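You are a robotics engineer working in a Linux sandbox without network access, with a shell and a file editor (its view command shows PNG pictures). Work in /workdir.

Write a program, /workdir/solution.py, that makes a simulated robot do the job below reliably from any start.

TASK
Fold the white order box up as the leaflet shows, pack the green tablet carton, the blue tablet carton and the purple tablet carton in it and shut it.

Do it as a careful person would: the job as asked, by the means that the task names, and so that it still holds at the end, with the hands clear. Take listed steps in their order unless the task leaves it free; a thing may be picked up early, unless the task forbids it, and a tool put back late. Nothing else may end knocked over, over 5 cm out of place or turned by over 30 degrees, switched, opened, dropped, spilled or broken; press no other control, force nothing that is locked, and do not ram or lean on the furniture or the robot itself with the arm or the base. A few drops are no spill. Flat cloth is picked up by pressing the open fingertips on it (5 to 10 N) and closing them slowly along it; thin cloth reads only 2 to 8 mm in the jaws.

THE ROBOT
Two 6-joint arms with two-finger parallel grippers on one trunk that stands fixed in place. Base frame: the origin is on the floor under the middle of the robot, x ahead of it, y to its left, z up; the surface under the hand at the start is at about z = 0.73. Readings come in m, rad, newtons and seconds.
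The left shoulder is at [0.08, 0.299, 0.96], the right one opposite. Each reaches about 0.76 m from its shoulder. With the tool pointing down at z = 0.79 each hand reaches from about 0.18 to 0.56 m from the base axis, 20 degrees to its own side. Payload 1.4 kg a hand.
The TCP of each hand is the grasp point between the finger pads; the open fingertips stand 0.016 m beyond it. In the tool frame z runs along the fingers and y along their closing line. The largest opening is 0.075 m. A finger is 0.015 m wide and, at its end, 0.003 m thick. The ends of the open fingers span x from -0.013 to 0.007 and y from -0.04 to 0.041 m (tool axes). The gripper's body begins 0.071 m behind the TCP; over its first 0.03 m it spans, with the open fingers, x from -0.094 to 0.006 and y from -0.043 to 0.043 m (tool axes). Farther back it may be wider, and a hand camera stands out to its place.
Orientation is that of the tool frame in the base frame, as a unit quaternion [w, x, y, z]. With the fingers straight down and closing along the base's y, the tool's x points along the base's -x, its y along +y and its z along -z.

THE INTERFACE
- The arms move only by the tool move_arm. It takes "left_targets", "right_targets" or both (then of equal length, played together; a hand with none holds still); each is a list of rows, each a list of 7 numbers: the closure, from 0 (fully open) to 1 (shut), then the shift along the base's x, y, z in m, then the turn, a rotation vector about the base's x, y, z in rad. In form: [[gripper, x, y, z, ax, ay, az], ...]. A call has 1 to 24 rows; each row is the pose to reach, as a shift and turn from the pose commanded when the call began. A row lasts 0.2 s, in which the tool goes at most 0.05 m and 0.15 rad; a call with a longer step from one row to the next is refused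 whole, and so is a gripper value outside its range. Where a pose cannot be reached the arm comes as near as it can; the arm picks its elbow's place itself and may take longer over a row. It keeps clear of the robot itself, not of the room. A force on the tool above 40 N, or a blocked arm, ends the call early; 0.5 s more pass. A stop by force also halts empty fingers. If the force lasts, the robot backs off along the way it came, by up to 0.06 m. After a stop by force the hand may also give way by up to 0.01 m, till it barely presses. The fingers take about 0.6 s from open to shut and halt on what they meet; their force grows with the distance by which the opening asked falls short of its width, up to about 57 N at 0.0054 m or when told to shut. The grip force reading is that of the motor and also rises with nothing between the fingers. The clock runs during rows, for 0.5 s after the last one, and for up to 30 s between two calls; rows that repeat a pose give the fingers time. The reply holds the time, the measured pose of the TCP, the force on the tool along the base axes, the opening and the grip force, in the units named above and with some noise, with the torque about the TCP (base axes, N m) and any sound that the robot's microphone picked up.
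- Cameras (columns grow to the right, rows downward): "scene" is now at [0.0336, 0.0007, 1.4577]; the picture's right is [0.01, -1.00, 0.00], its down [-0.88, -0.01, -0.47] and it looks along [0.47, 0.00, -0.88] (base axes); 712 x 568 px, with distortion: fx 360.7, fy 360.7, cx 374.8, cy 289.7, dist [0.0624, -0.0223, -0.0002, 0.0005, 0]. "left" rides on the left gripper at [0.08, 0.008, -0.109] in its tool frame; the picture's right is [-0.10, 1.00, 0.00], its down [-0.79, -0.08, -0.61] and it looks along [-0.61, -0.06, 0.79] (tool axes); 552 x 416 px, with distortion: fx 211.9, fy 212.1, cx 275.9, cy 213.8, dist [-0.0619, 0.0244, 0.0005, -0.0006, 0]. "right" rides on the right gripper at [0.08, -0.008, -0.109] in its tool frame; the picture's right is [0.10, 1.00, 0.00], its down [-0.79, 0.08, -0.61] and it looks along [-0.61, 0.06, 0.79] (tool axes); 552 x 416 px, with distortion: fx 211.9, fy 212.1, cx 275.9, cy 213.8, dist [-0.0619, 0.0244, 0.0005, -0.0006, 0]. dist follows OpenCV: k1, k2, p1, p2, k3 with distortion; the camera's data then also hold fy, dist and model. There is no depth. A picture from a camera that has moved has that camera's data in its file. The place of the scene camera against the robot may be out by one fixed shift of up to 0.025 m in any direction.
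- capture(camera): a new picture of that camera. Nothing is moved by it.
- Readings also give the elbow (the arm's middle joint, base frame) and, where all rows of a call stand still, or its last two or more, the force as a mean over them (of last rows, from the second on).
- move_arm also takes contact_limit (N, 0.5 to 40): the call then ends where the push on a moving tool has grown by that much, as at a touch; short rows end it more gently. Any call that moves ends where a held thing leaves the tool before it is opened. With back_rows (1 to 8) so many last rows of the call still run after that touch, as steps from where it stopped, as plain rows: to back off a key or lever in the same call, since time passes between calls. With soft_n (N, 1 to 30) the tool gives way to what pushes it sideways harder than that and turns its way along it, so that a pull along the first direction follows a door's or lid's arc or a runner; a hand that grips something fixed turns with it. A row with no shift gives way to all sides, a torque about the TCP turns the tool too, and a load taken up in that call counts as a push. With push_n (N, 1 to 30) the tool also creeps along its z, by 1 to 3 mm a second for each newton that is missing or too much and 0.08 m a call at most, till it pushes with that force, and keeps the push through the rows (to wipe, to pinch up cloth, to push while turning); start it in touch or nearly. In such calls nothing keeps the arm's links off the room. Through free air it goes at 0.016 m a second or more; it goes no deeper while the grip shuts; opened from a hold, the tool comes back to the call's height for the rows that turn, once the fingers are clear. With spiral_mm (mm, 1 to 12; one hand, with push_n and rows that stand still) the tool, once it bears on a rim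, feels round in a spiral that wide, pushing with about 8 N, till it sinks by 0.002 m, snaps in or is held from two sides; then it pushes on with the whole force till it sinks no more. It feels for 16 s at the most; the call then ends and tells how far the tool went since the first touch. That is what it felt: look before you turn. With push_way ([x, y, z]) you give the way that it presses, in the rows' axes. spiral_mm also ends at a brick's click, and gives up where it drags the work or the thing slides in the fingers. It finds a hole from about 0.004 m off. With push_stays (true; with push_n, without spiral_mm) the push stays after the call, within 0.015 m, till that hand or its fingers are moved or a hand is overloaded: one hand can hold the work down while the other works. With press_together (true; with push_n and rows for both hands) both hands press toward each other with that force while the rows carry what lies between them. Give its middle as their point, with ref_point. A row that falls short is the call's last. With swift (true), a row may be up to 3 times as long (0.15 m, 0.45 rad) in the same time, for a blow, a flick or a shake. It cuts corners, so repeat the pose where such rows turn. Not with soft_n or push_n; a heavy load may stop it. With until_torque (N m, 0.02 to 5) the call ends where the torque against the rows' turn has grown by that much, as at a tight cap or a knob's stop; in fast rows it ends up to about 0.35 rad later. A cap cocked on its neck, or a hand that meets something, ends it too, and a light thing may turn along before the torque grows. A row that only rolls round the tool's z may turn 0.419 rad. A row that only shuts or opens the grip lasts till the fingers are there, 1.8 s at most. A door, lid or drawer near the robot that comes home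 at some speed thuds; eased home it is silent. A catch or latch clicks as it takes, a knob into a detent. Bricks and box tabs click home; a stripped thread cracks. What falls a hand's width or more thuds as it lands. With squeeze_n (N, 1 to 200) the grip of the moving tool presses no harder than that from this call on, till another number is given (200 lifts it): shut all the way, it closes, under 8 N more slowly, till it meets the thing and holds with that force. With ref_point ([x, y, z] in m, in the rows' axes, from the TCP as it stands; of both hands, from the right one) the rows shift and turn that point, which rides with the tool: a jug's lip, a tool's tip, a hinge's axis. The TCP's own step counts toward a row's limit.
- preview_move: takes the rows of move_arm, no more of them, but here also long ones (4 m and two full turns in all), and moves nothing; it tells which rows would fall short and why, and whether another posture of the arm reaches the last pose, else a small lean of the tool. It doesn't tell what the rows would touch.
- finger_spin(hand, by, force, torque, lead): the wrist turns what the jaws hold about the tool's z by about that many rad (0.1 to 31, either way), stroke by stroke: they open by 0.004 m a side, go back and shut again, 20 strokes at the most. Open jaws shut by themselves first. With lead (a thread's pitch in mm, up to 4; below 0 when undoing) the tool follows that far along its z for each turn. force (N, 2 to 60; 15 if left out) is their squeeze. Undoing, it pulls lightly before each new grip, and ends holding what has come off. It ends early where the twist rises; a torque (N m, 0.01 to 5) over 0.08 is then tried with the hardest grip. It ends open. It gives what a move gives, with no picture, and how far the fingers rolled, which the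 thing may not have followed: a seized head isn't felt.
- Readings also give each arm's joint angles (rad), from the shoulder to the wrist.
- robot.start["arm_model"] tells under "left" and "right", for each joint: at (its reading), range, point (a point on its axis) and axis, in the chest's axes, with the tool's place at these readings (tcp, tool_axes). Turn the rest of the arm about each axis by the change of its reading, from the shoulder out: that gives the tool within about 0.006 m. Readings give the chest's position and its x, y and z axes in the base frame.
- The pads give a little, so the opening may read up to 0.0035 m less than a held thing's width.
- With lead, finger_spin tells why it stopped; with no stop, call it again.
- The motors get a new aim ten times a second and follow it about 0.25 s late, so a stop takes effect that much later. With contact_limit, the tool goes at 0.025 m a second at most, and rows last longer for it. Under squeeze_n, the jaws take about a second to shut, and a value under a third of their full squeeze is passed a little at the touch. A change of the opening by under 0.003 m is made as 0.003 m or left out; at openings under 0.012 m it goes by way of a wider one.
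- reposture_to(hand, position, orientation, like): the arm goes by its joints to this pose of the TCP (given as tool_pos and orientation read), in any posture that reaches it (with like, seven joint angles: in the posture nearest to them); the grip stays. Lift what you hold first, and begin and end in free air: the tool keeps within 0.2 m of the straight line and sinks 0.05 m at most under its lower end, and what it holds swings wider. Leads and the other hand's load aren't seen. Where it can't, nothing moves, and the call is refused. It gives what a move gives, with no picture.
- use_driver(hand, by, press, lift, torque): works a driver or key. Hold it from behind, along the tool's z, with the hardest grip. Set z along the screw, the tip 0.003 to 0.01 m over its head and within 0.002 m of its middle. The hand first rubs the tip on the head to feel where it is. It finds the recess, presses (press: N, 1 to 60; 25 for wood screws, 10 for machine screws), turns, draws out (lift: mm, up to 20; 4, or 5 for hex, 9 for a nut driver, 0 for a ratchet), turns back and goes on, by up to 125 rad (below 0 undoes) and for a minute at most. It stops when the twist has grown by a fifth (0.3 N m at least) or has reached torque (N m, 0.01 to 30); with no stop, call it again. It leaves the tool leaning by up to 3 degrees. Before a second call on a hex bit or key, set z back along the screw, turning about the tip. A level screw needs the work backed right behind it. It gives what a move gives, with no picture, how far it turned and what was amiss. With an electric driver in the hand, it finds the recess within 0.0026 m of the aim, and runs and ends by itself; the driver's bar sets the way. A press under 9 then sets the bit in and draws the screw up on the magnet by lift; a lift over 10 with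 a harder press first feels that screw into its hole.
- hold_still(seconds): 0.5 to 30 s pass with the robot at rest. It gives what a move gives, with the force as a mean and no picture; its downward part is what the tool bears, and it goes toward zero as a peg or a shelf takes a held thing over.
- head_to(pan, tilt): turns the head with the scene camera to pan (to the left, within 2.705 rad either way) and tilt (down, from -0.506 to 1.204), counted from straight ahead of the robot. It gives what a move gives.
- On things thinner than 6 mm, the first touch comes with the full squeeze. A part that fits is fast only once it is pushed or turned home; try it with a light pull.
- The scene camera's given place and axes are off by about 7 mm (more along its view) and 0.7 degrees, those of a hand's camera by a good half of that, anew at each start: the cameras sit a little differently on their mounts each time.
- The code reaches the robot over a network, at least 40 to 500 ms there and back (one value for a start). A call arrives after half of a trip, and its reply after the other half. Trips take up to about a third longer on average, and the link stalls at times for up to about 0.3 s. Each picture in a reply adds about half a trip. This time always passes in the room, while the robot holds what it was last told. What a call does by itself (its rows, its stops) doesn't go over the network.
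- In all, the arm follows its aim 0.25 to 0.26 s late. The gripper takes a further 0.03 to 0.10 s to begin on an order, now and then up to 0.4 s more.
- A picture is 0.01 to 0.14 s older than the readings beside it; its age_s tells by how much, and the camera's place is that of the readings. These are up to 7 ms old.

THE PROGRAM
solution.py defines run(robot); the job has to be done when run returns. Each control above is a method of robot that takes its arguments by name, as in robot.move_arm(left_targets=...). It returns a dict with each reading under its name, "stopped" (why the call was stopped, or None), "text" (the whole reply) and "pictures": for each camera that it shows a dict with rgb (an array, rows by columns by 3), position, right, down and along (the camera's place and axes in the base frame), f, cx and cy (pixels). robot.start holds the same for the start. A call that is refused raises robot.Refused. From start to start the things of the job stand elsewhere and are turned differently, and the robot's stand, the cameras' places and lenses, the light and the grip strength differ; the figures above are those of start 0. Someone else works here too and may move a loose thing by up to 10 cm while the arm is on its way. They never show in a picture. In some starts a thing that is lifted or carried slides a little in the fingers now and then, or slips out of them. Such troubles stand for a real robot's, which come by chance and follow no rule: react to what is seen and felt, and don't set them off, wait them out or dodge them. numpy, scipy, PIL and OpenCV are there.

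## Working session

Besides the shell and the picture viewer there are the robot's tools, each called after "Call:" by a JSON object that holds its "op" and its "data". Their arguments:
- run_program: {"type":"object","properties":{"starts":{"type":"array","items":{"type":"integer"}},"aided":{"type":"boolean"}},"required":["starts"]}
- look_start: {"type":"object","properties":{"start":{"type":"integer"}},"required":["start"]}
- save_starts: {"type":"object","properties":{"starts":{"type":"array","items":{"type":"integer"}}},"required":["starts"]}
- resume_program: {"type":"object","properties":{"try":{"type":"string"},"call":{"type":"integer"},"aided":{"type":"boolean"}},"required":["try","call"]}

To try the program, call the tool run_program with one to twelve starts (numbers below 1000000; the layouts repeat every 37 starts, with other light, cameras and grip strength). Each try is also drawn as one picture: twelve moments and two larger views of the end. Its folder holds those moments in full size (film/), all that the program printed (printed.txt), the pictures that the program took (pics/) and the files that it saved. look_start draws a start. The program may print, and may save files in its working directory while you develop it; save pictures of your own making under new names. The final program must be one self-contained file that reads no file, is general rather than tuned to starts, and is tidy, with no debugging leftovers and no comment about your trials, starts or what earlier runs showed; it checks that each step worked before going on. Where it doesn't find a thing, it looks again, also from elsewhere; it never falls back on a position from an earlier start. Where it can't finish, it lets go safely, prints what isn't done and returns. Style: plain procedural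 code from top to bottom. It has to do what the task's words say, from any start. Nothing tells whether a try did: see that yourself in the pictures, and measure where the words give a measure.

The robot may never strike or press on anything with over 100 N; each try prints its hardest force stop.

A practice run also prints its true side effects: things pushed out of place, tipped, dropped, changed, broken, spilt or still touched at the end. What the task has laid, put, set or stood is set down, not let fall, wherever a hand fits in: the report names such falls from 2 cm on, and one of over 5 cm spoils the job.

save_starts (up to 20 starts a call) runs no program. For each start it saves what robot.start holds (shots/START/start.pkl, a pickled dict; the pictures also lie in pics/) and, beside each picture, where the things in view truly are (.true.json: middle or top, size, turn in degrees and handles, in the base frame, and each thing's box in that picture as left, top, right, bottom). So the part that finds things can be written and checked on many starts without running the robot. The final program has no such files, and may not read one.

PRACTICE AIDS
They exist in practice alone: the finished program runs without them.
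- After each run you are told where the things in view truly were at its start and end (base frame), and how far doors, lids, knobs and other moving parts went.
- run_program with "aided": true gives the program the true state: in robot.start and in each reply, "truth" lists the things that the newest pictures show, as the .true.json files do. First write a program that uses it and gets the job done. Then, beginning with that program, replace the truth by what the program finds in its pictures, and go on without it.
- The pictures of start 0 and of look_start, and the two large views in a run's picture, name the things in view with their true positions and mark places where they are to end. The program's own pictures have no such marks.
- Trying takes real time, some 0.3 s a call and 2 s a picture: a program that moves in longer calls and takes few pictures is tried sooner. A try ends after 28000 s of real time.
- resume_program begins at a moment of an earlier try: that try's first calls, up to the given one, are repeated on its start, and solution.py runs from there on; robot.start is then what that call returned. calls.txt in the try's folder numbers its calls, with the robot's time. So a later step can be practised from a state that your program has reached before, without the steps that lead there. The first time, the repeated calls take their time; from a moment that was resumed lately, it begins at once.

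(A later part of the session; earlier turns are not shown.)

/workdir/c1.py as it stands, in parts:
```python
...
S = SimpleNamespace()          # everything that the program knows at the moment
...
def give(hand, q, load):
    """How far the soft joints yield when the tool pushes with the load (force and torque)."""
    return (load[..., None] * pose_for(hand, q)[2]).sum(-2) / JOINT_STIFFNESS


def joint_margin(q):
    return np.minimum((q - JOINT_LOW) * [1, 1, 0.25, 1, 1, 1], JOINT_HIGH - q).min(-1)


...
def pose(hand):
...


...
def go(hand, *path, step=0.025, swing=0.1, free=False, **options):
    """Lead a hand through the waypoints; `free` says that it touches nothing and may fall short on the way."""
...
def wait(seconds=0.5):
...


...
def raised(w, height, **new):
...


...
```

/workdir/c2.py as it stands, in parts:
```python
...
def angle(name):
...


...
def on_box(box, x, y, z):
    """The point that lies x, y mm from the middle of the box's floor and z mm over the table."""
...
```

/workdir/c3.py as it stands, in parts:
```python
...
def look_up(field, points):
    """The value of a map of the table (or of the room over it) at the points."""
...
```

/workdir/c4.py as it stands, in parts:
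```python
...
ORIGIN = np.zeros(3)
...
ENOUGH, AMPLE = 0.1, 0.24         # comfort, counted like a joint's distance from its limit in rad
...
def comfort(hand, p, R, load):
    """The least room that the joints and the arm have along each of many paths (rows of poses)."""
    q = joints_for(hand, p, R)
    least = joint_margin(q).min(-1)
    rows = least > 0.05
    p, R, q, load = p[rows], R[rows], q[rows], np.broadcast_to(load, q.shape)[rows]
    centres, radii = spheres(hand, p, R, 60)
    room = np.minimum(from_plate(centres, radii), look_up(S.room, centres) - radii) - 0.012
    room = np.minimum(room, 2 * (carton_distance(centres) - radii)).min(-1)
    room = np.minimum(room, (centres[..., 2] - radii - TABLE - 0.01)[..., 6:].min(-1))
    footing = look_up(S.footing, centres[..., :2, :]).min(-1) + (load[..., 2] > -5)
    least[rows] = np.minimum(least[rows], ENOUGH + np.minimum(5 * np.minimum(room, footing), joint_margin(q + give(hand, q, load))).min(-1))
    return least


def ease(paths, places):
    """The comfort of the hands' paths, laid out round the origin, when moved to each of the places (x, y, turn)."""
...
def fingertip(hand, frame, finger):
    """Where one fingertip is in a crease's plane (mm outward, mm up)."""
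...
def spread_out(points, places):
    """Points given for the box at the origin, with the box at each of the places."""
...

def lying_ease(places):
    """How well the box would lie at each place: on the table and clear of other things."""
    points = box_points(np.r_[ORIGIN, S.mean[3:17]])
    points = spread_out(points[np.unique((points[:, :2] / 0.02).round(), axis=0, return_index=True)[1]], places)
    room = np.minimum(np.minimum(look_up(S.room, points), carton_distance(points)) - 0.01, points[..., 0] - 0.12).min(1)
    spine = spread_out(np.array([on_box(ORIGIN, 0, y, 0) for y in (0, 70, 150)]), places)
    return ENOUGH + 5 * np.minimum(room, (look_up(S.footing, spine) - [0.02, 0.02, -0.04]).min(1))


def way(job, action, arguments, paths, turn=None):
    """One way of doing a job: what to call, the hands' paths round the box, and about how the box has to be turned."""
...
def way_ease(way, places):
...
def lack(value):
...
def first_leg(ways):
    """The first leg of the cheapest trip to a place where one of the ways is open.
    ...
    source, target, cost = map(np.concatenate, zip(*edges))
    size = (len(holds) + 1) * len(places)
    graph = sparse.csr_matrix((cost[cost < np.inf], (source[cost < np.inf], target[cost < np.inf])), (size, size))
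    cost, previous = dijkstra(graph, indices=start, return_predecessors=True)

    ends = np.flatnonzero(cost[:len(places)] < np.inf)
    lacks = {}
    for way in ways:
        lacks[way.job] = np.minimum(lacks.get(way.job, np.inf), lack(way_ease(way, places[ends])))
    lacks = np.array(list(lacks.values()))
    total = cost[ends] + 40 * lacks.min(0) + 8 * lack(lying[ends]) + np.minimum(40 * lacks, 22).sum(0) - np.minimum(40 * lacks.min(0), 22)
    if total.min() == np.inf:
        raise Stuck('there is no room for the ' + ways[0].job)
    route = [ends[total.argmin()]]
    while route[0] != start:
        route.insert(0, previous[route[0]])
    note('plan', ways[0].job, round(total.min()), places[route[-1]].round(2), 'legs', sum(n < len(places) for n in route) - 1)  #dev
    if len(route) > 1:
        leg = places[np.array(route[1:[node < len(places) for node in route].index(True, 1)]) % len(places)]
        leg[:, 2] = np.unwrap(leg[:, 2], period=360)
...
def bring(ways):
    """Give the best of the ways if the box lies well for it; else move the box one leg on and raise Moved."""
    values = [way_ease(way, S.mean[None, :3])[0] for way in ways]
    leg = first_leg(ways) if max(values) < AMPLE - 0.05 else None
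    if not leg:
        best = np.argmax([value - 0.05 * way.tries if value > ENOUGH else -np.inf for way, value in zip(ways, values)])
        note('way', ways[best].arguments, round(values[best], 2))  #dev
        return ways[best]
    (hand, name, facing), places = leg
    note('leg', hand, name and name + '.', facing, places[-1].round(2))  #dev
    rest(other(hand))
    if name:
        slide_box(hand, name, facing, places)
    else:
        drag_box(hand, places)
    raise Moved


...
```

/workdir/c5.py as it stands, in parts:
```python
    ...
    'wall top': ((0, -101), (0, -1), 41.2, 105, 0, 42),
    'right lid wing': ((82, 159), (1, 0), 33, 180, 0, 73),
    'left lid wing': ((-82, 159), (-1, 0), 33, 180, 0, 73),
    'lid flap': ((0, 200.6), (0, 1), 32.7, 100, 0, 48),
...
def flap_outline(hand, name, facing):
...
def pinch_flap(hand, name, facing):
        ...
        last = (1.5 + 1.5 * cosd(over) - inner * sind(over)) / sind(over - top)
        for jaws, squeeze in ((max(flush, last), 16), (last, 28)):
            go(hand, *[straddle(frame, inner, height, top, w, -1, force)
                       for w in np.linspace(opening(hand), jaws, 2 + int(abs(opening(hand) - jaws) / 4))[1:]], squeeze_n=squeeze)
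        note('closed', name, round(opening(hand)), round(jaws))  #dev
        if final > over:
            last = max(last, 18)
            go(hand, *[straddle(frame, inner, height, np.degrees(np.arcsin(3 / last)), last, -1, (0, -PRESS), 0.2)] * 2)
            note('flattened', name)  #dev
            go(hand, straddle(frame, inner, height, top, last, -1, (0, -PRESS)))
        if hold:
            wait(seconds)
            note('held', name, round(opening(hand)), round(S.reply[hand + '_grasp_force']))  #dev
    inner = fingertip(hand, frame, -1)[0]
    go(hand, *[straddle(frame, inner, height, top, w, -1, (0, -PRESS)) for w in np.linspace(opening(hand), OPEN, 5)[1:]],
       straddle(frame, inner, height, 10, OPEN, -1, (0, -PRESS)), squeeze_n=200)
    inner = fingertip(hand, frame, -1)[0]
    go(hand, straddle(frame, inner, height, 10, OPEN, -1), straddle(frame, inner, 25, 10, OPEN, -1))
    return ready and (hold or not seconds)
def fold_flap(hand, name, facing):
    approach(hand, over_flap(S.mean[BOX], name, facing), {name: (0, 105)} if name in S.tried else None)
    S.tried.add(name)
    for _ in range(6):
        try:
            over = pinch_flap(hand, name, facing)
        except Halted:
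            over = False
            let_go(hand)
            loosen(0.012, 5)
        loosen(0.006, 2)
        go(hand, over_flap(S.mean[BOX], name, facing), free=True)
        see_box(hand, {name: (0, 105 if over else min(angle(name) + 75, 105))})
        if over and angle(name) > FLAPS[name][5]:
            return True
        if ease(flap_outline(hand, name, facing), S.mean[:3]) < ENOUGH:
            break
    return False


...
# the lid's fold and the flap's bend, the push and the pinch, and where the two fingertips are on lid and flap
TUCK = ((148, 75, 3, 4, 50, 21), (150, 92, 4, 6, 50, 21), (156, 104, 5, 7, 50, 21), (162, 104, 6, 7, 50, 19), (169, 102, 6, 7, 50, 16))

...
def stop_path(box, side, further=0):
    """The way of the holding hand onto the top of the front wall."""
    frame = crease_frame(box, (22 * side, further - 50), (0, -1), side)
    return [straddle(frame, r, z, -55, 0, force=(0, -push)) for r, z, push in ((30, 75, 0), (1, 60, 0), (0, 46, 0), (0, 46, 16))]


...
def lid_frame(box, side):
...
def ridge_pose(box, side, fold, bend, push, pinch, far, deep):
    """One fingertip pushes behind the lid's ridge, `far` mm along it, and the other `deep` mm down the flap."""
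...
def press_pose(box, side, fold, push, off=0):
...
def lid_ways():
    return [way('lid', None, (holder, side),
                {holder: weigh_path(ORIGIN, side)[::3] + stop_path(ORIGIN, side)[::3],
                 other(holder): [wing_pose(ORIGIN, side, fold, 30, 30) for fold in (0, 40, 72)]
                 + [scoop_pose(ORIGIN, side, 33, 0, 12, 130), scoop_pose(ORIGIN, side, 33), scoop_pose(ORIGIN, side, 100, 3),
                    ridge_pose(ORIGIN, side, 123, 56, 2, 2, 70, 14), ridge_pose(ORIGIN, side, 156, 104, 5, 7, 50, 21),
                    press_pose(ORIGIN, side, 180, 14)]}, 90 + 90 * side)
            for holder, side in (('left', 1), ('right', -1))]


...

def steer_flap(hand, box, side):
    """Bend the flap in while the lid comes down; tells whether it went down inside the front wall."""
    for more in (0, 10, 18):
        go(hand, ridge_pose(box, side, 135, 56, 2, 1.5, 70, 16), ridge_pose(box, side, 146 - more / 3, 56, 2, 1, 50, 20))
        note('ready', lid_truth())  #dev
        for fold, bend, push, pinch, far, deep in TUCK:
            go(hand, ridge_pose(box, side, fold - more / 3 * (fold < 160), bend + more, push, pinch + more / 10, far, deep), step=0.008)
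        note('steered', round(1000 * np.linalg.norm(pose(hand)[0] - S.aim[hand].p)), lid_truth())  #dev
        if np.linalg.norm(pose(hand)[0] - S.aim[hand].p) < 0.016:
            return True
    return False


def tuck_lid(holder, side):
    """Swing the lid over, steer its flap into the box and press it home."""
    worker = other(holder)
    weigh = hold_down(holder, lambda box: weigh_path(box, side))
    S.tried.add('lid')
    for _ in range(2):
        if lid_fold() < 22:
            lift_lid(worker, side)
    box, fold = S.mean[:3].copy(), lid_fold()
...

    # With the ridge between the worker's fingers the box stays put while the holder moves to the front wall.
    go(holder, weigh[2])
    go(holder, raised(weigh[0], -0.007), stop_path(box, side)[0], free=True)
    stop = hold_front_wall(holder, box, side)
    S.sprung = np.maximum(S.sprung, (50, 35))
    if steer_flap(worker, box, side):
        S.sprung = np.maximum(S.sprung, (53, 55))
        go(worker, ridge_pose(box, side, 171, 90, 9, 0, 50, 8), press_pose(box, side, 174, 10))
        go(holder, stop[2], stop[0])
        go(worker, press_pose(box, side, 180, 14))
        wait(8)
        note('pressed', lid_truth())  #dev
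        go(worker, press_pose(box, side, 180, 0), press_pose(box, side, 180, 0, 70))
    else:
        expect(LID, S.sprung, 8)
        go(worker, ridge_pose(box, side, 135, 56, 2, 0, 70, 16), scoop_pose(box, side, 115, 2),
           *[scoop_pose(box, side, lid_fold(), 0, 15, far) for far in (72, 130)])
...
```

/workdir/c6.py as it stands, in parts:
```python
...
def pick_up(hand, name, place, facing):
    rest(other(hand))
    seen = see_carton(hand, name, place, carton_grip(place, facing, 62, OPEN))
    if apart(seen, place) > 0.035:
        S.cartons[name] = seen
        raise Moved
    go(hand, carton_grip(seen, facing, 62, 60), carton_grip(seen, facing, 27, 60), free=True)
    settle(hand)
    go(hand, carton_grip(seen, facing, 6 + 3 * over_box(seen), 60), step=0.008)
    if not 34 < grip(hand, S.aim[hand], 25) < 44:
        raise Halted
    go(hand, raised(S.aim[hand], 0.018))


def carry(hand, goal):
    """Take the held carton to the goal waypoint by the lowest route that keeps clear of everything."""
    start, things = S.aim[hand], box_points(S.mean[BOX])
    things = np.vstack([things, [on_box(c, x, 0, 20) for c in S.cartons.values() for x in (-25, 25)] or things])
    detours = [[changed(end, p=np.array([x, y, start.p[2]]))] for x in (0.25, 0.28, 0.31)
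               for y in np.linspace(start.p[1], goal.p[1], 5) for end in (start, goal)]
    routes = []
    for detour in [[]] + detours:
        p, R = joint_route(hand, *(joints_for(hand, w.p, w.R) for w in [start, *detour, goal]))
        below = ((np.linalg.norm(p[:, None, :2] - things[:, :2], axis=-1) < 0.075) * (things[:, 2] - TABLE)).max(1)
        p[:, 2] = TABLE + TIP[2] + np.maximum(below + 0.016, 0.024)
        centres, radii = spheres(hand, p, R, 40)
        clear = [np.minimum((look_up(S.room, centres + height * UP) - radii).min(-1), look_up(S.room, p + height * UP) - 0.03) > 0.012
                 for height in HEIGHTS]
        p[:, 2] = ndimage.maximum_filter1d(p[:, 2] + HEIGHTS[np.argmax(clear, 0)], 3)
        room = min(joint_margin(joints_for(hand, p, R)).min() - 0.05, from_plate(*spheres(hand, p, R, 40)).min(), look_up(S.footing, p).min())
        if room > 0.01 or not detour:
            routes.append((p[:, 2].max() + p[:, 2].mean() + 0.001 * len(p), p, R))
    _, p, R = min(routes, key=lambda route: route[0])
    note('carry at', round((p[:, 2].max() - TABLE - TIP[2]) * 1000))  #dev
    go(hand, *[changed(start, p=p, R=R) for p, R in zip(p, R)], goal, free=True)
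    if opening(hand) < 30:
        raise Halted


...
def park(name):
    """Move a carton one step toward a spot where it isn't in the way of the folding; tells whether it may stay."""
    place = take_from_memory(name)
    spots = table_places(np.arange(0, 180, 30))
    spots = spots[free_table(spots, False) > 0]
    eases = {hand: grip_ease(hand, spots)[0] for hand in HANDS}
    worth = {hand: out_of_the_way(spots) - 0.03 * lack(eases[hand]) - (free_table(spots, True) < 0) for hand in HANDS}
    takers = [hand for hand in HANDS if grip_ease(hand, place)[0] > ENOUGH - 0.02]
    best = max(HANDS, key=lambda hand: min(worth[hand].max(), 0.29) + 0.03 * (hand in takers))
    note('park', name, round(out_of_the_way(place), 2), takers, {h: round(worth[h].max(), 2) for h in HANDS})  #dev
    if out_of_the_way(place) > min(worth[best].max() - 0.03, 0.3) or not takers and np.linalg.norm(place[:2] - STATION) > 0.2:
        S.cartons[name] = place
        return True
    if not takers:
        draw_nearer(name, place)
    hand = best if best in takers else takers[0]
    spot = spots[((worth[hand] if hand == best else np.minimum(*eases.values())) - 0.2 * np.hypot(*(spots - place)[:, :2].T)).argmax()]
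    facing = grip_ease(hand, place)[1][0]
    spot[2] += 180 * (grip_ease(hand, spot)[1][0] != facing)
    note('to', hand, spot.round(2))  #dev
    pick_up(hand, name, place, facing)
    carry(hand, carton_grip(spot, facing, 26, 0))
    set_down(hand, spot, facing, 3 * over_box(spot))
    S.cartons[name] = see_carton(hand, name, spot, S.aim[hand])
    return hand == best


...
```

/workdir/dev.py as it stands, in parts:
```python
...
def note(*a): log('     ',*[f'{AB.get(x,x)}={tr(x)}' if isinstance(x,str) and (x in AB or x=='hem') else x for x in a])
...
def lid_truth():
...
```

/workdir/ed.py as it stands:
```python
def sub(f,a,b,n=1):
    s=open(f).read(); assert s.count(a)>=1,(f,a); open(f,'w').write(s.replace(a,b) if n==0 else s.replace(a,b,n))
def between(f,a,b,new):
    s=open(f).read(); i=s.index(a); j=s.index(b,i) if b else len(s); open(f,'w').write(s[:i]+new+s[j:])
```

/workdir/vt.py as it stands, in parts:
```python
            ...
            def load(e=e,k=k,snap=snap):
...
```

View /workdir/pics/v1.png

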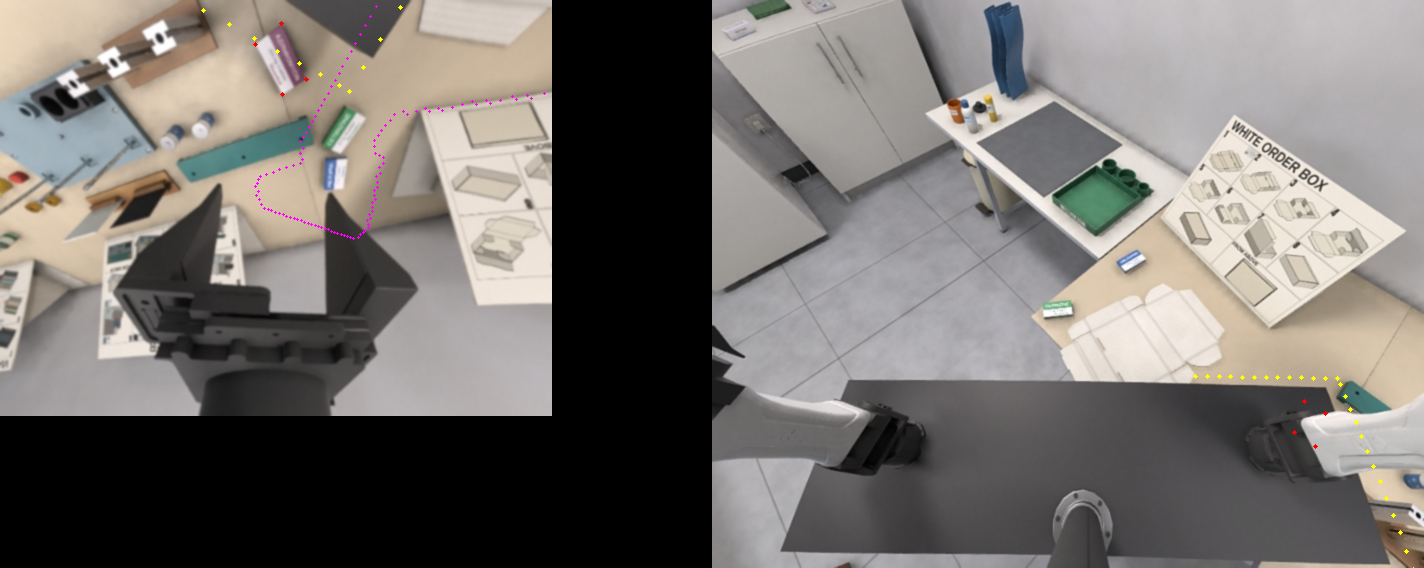

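```bash
cd /workdir; mkdir -p old/v067; cp c[1-6].py dev.py old/v067/
python3 - <<'E'
from ed import *
# wings
sub('c5.py',"'right lid wing': ((82, 159), (1, 0), 33, 180, 0, 73)","'right lid wing': ((82, 159), (1, 0), 33, 180, 0, 89)")
sub('c5.py',"'left lid wing': ((-82, 159), (-1, 0), 33, 180, 0, 73)","'left lid wing': ((-82, 159), (-1, 0), 33, 180, 0, 89)")
sub('c5.py',"""            note('flattened', name)  #dev
""","""            wait(2)
            note('flattened', name)  #dev
""")
sub('c5.py',"""    for _ in range(6):
        try:
            over = pinch_flap""","""    for stroke in range(6):
        try:
            over = pinch_flap""")
sub('c5.py',"""        if ease(flap_outline(hand, name, facing), S.mean[:3]) < ENOUGH:
            break""","""        place = S.mean[None, :3]
        if stroke and angle(name) < 8 or ease(flap_outline(hand, name, facing), place) < ENOUGH or from_edge(place) < -0.005:
            break""")
# comfort
sub('c4.py',"""    least[rows] = np.minimum(least[rows], ENOUGH + np.minimum(5 * np.minimum(room, footing), joint_margin(q + give(hand, q, load))).min(-1))
""","""    # Under a hard press, a light push to the side comes out right only across the arm's plane.
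    across = abs(load[..., 1] * np.cos(q[..., 0]) - load[..., 0] * np.sin(q[..., 0]))
    feel = np.where((load[..., 2] < -16) & load[..., :2].any(-1), 0.01 + 0.04 * across, 1)
    spare = np.min([5 * room, 5 * footing, feel, joint_margin(q + give(hand, q, load))], 0)
    least[rows] = np.minimum(least[rows], ENOUGH + spare.min(-1))
""")
sub('c4.py',"""def lying_ease(places):""","""def from_edge(places):
    \"\"\"How much farther from the table's edge the box would lie at each place than it has to.\"\"\"
    spine = spread_out(np.array([on_box(ORIGIN, 0, y, 0) for y in (0, 70, 150)]), places)
    return (look_up(S.footing, spine) - [0.035, 0.035, -0.035]).min(1)


def lying_ease(places):""")
sub('c4.py',"""    spine = spread_out(np.array([on_box(ORIGIN, 0, y, 0) for y in (0, 70, 150)]), places)
    return ENOUGH + 5 * np.minimum(room, (look_up(S.footing, spine) - [0.02, 0.02, -0.04]).min(1))""","""    return ENOUGH + 5 * np.minimum(room, from_edge(places))""")
sub('c4.py',"lack(way_ease(way, places[ends])))","lack(way_ease(way, places[ends])) + 0.3 * way.tries)")
sub('c4.py',"""    if total.min() == np.inf:""","""    total += 3000 * np.maximum(-from_edge(places[ends]), 0)
    if total.min() == np.inf:""")
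sub('c4.py',"""    values = [way_ease(way, S.mean[None, :3])[0] for way in ways]
    leg = first_leg(ways) if max(values) < AMPLE - 0.05 else None
    if not leg:
        best = np.argmax([value - 0.05 * way.tries if value > ENOUGH else -np.inf for way, value in zip(ways, values)])
        note('way', ways[best].arguments, round(values[best], 2))  #dev
        return ways[best]""","""    place = S.mean[None, :3]
    lacks = [lack(way_ease(way, place))[0] + 0.3 * way.tries for way in ways]
    leg = first_leg(ways) if min(lacks) > 0.35 or from_edge(place) < 0 else None
    if not leg:
        best = ways[np.argmin(lacks - 0.01 * np.array([way_ease(way, place)[0] for way in ways]))]
        note('way', best.arguments, way_ease(best, place).round(2))  #dev
        return best""")
# carry
sub('c6.py',"np.maximum(below + 0.016, 0.024)","np.maximum(below + 0.022, 0.035)")
sub('c6.py',"go(hand, raised(S.aim[hand], 0.018))","go(hand, raised(S.aim[hand], 0.028))")
sub('c6.py',"facing, 26, 0))","facing, 33, 0))",0)
# lid
sub('c5.py',"TUCK = ((148, 75, 3, 4, 50, 21), (150, 92, 4, 6, 50, 21), (156, 104, 5, 7, 50, 21), (162, 104, 6, 7, 50, 19), (169, 102, 6, 7, 50, 16))",
 "TUCK = ((147, 78, 3, 4, 50, 21), (149, 100, 4, 6, 52, 21), (154, 115, 5, 7.5, 55, 21), (162, 116, 6, 7.5, 56, 19), (169, 112, 6, 7, 56, 16))")
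sub('c5.py',"further - 50","further - 52")
between('c5.py',"def steer_flap","def tuck_lid",'''def steer_flap(hand, box, side):
    """Bend the flap in while the lid comes down; tells whether it went down inside the front wall."""
    go(hand, ridge_pose(box, side, 135, 56, 2, 1.5, 70, 16))
    for more in (0, 3, 6):
        go(hand, ridge_pose(box, side, 146 - more, 56, 2, 1, 50, 20))
        note('ready', lid_truth())  #dev
        for fold, bend, push, pinch, far, deep in TUCK:
            go(hand, ridge_pose(box, side, fold - more * (fold < 160), bend + 2 * more, push, pinch + more / 4, far, deep), step=0.008)
            if fold == 154: note('bent', lid_truth())  #dev
        note('steered', round(1000 * np.linalg.norm(pose(hand)[0] - S.aim[hand].p)), lid_truth())  #dev
        if np.linalg.norm(pose(hand)[0] - S.aim[hand].p) < 0.008:
            go(hand, ridge_pose(box, side, 171, 90, 9, 0, 50, 8), press_pose(box, side, 174, 10))
            note('down', round(fingertip(hand, lid_frame(box, side), 1)[1]))  #dev
            if fingertip(hand, lid_frame(box, side), 1)[1] < 53:
                return True
    return False


''')
sub('c5.py',"""        go(worker, ridge_pose(box, side, 171, 90, 9, 0, 50, 8), press_pose(box, side, 174, 10))
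        go(holder, stop[2], stop[0])""","""        go(holder, stop[2], stop[0])""")
E
sed -n '/^def bring/,/^def keep_trying/p' c4.py; cat mock.py | head -60
```

```text
def bring(ways):
    """Give the best of the ways if the box lies well for it; else move the box one leg on and raise Moved."""
    place = S.mean[None, :3]
    lacks = [lack(way_ease(way, place))[0] + 0.3 * way.tries for way in ways]
    leg = first_leg(ways) if min(lacks) > 0.35 or from_edge(place) < 0 else None
    if not leg:
        best = ways[np.argmin(lacks - 0.01 * np.array([way_ease(way, place)[0] for way in ways]))]
        note('way', best.arguments, way_ease(best, place).round(2))  #dev
        return best
    (hand, name, facing), places = leg
    note('leg', hand, name and name + '.', facing, places[-1].round(2))  #dev
    rest(other(hand))
    if name:
        slide_box(hand, name, facing, places)
    else:
        drag_box(hand, places)
    raise Moved


def keep_trying(step, tries, complaint):
# mock.py RUNDIR [stage] : kinematic dry run of solution.py from that run's mark (vision replaced by guesses); stage -1 = from the start with run 058's picture
import sys,pickle,json,glob,os,time,numpy as np,geo
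from types import SimpleNamespace as NS
from scipy.spatial.transform import Rotation as Rot
d=os.path.abspath(glob.glob('runs/'+sys.argv[1])[0]); stage=int(sys.argv[2]); n=int(d.split('start')[1])%37; st=pickle.load(open(f'shots/{n}/start.pkl','rb')); L=pickle.load(open(d+'/log.pkl','rb'))
tr=[r for r in L if r['what']=='look'][-1 if stage<0 else 0]['truth']
if stage>=0:
    m=[r for r in L if r['what']=='mark' and r['tag']==stage][-1]; st.update([r for r in L if r.get('call')==m['call'] and 'left_tool_pos' in r or r['what'] in('move_arm','hold_still') and r['call']<=m['call']][-1]); st['t']=0; [st.pop(k,0) for k in('what','call','args','tr','box')]
class Robot:
    class Refused(Exception): pass
    start=st; r=dict(st); calls=0; held=dict(left=0,right=0)
    def move_arm(s,**k):
        S=G['S']; s.r=dict(s.r,stopped=None,text='t:'); s.calls+=1
        for h in('left','right'):
            rows=k.get(h+'_targets')
            if not rows: continue
            A=np.vstack([np.zeros(7),rows]); assert len(rows)<=24 and A[:,0].min()>=0 and A[:,0].max()<=1 and np.isfinite(A).all()
            assert np.linalg.norm(np.diff(A[:,1:4],axis=0),axis=1).max()<=.05,'long step'
            assert (Rot.from_rotvec(A[1:,4:])*Rot.from_rotvec(A[:-1,4:]).inv()).magnitude().max()<=.15,'long turn'
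            q=S.last_q[h]; p,R=G['pose_for'](h,q)[:2]
            if G['joint_margin'](q)<0.02: G['log']('MOCK out of range',h,q.round(2),[f.name for f in G['traceback'].extract_stack()][-6:-3])
            if .075*(1-A[-1,0])>s.held[h]: s.held[h]=0
            s.r[h+'_tool_pos']=list(p); s.r[h+'_orientation']=list(np.roll(Rot.from_matrix(R).as_quat(),1)); s.r[h+'_grip_width']=max(s.held[h],.075*(1-A[-1,0])); n=len(rows)
        s.r['t']=round(s.r['t']+n*.2+.7,1); return s.r
    def capture(s,camera): return dict(pictures=st['pictures'])
    def hold_still(s,seconds): s.r=dict(s.r,t=s.r['t']+seconds); return s.r
    def head_to(s,**k): return s.r
def fake(view,unsure=None,reach=.03,turns=None):
    S=G['S']; S.quality=1
    if reach>.2 and not S.done: b=tr['box']; S.mean[:3]=[*b['centre'][:2],b['yaw']]
    for name,(lo,hi) in (unsure or {}).items():
        S.mean[G['FOLD'][name]]=G['FLAPS'][name][5]+14 if name in G['FLAPS'] and hi==105 else 88 if 'ear' in name or lo>40 else 30
    return view
def carton(view,name,place,reach,swing=0):
    G['S'].quality=1; t=tr.get(name+' tablet carton'); return place if reach<.2 else t and np.r_[t['centre'][:2],t['yaw']]
def grip(h,w,f):
    G['S'].clicks+=1; R.held[h]=.0386 if f==25 else .0025; G['go'](h,G['changed'](w,jaws=0)); return R.held[h]*1000
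def survey(view):
    r=[r for r in L if r['what']=='picture'][-1]; v=G['changed'](G['develop'](geo.loadpic(sorted(glob.glob(d+'/pics/*scene.png'))[-1])),**r['view']); real(v)
    S=G['S']; S.room[G['GROUND'][...,1]<-.44]=.1
os.makedirs('/tmp/mock/'+str(n),exist_ok=True); os.chdir('/tmp/mock/'+str(n)); G={}; exec(compile(open('/workdir/solution.py').read(),'solution.py','exec'),G); real=G['survey']
G.update(cartons_show=lambda v:False,locate=lambda v:NS(score=G['lid_fold']()),_look=fake,picture=lambda c:NS(at=0,R=0,pivot=0,link=0,camera=c),_fc=carton,grip=grip,survey=survey,UNTIL=99,SIMT=3000,lid_truth=lambda:'',RESUME={0:(m['snap'],0,{},stage)} if stage>=0 else None)
t0=time.time(); R=Robot(); G['run'](R); t=open('log.txt').read()
print(os.path.basename(d),'ERR' if 'Error' in t else 'ok',t.count('MOCK')+t.count('RANGE'),'warn',t.count(' leg '),'legs',R.calls,'calls',round(R.r['t']),'s cpu',round(time.time()-t0))
keys=sys.argv[3].split(',') if len(sys.argv)>3 else ['MOCK','Error','RANGE','tight']
print('|'.join([' '.join(l.split())[:200] for l in t.split('\n') if any(k in l for k in keys)])[:3500])
```

```bash
cd /workdir; python3 - <<'E'
from ed import *
sub('c5.py',"ridge_pose(ORIGIN, side, 156, 104, 5, 7, 50, 21)","ridge_pose(ORIGIN, side, *TUCK[2])")
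sub('c4.py',"""    lacks = [lack(way_ease(way, place))[0] + 0.3 * way.tries for way in ways]
    leg = first_leg(ways) if min(lacks) > 0.35 or from_edge(place) < 0 else None
    if not leg:
        best = ways[np.argmin(lacks - 0.01 * np.array([way_ease(way, place)[0] for way in ways]))]
""","""    values = np.array([way_ease(way, place)[0] for way in ways])
    lacks = lack(values) + [0.3 * way.tries for way in ways]
    leg = first_leg(ways) if lacks.min() > 0.35 or from_edge(place) < 0 else None
    if not leg:
        best = ways[np.argmin(lacks - 0.1 * values)]
""")
E
python3 mk.py 8 2300; (for s in 39 45 46 47; do python3 mock.py 058_start$s -1 MOCK,Error,RANGE,tight,plan | cut -c1-1200; done > /tmp/a.txt &  for s in 48 57 60 65; do python3 mock.py 058_start$s -1 MOCK,Error,RANGE,tight,plan | cut -c1-1200; done > /tmp/b.txt; wait); cat /tmp/a.txt /tmp/b.txt
```

```text
058_start39 ok 0 warn 10 legs 395 calls 887 s cpu 13
plan Rs=0 35 [ 0.37 0.1 -93. ] legs 1|plan Rbe=0 40 [ 0.37 0.12 -18. ] legs 1|plan Lfe=0 16 [ 0.41 0.12 12. ] legs 1|plan wt=0 15 [ 0.41 0.14 357. ] legs 1|plan front 21 [ 0.39 0.08 192. ] legs 1|plan Rw=0 53 [ 0.49 0.18 87. ] legs 1|plan fl=0 17 [ 0.47 0.2 -213. ] legs 1|plan green carton 18 [ 0.37 0.1 -138. ] legs 1|plan purple carton 18 [ 0.39 -0.04 -123. ] legs 1|plan lid=0 19 [ 0.37 0.04 -3. ] legs 1
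058_start45 ok 0 warn 8 legs 369 calls 831 s cpu 10
plan Rs=0 65 [ 0.3 -0.02 -150. ] legs 1|plan Rs=0 26 [ 0.38 -0.08 135. ] legs 1|plan Rbe=0 55 [ 0.36 -0.14 45. ] legs 1|plan Lbe=0 16 [ 0.36 -0.16 0. ] legs 1|plan front 40 [ 0.38 -0.06 -15. ] legs 1|plan front 23 [ 0.38 -0.06 -375. ] legs 0|plan Rw=0 41 [ 0.28 -0.2 -60. ] legs 1|plan fl=0 18 [ 0.38 -0.2 -345. ] legs 1|plan lid=0 36 [ 0.4 -0.02 -195. ] legs 1|plan lid=0 15 [ 0.4 -0.02 -195. ] legs 0
058_start46 ok 0 warn 10 legs 370 calls 853 s cpu 10
plan Rs=0 45 [ 0.4 -0.17 -105. ] legs 1|plan Lbe=0 40 [ 0.42 -0.15 0. ] legs 1|plan Lfe=0 16 [ 0.42 -0.15 45. ] legs 1|plan front 17 [ 0.4 -0.11 360. ] legs 1|plan Rw=0 42 [ 0.5 -0.23 90. ] legs 1|plan fl=0 17 [ 0.48 -0.21 390. ] legs 1|plan green carton 25 [ 0.42 -0.07 135. ] legs 1|plan blue carton 16 [ 0.39 -0.01 150. ] legs 1|plan purple carton 16 [ 0.39 -0.05 195. ] legs 1|plan lid=0 15 [ 0.37 -0.05 540. ] legs 1
058_start47 ok 0 warn 6 legs 356 calls 795 s cpu 9
plan Rs=0 37 [ 0.41 -0.15 96. ] legs 1|plan Rbe=0 38 [ 0.37 -0.13 411. ] legs 1|plan Lbe=0 16 [ 0.37 -0.13 366. ] legs 1|plan front 16 [ 0.39 -0.09 351. ] legs 1|plan Rw=0 34 [ 0.31 -0.27 336. ] legs 1|plan lid=0 22 [0.37 0.03 6. ] legs 1
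058_start48 ok 0 warn 9 legs 385 calls 875 s cpu 12
plan Rs=0 75 [ 0.36 -0.05 148. ] legs 1|plan Rs=0 15 [ 0.38 -0.05 493. ] legs 1|plan Rbe=0 42 [ 0.38 0.15 133. ] legs 1|plan Rbe=0 17 [ 0.42 0.11 178. ] legs 1|plan Rw=0 39 [ 0.5 0.03 493. ] legs 1|plan fl=0 18 [ 0.46 0.15 133. ] legs 1|plan blue carton 18 [ 0.4 0.09 418. ] legs 1|plan purple carton 16 [ 0.36 0.05 403. ] legs 1|plan lid=0 16 [ 0.36 0.05 358. ] legs 1
058_start57 ok 0 warn 12 legs 429 calls 1003 s cpu 15
plan Rs=0 66 [ 0.42 -0.1 -59. ] legs 1|plan Ls=0 16 [ 0.42 -0.1 -59. ] legs 0|plan Rbe=0 64 [ 0.42 0.16 -44. ] legs 1|plan Rbe=0 27 [ 0.44 0.26 196. ] legs 1|plan wt=0 15 [ 0.44 0.24 -164. ] legs 1|plan front 17 [ 0.42 0.12 181. ] legs 1|plan Rw=0 60 [ 0.44 0.06 151. ] legs 1|plan Rw=0 41 [ 0.44 0.26 -194. ] legs 1|plan Rw=0 23 [ 0.5 0.18 61. ] legs 1|plan green carton 19 [ 0.44 0.04 31. ] legs 1|plan blue carton 16 [0.42 0.06 1. ] legs 1|plan purple carton 19 [ 0.42 -0.12 -59. ] legs 1|plan lid=0 21 [ 0.4 0.08 -359. ] legs 1
058_start60 ok 0 warn 9 legs 381 calls 857 s cpu 11
plan Rs=0 34 [ 0.39 -0.13 145. ] legs 1|plan Rbe=0 19 [ 0.35 -0.13 235. ] legs 1|plan wt=0 16 [ 0.39 -0.13 565. ] legs 1|plan front 19 [ 0.35 0.01 535. ] legs 1|plan Rw=0 18 [ 0.47 0.01 505. ] legs 1|plan green carton 16 [ 0.43 -0.03 175. ] legs 1|plan blue carton 16 [ 0.39 -0.03 175. ] legs 1|plan purple carton 15 [ 0.37 -0.05 520. ] legs 1|plan lid=0 15 [ 0.37 -0.05 175. ] legs 1
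058_start65 ok 0 warn 8 legs 365 calls 818 s cpu 10
plan Rs=0 44 [ 0.33 0. -106. ] legs 0|plan Rs=0 17 [ 0.35 -0.08 -76. ] legs 1|plan Lbe=0 35 [ 0.39 0.16 134. ] legs 1|plan upright right side 16 [ 0.41 0.14 -211. ] legs 1|plan front 17 [ 0.41 0.08 -181. ] legs 1|plan Rw=0 38 [ 0.45 0.04 149. ] legs 1|plan fl=0 17 [ 0.37 0. -181. ] legs 1|plan purple carton 17 [ 0.33 0. 149. ] legs 1|plan lid=0 20 [ 0.35 0.02 -1. ] legs 1
```

```bash
cd /workdir; python3 mk.py 8 1900
```

```text
(no output)
```

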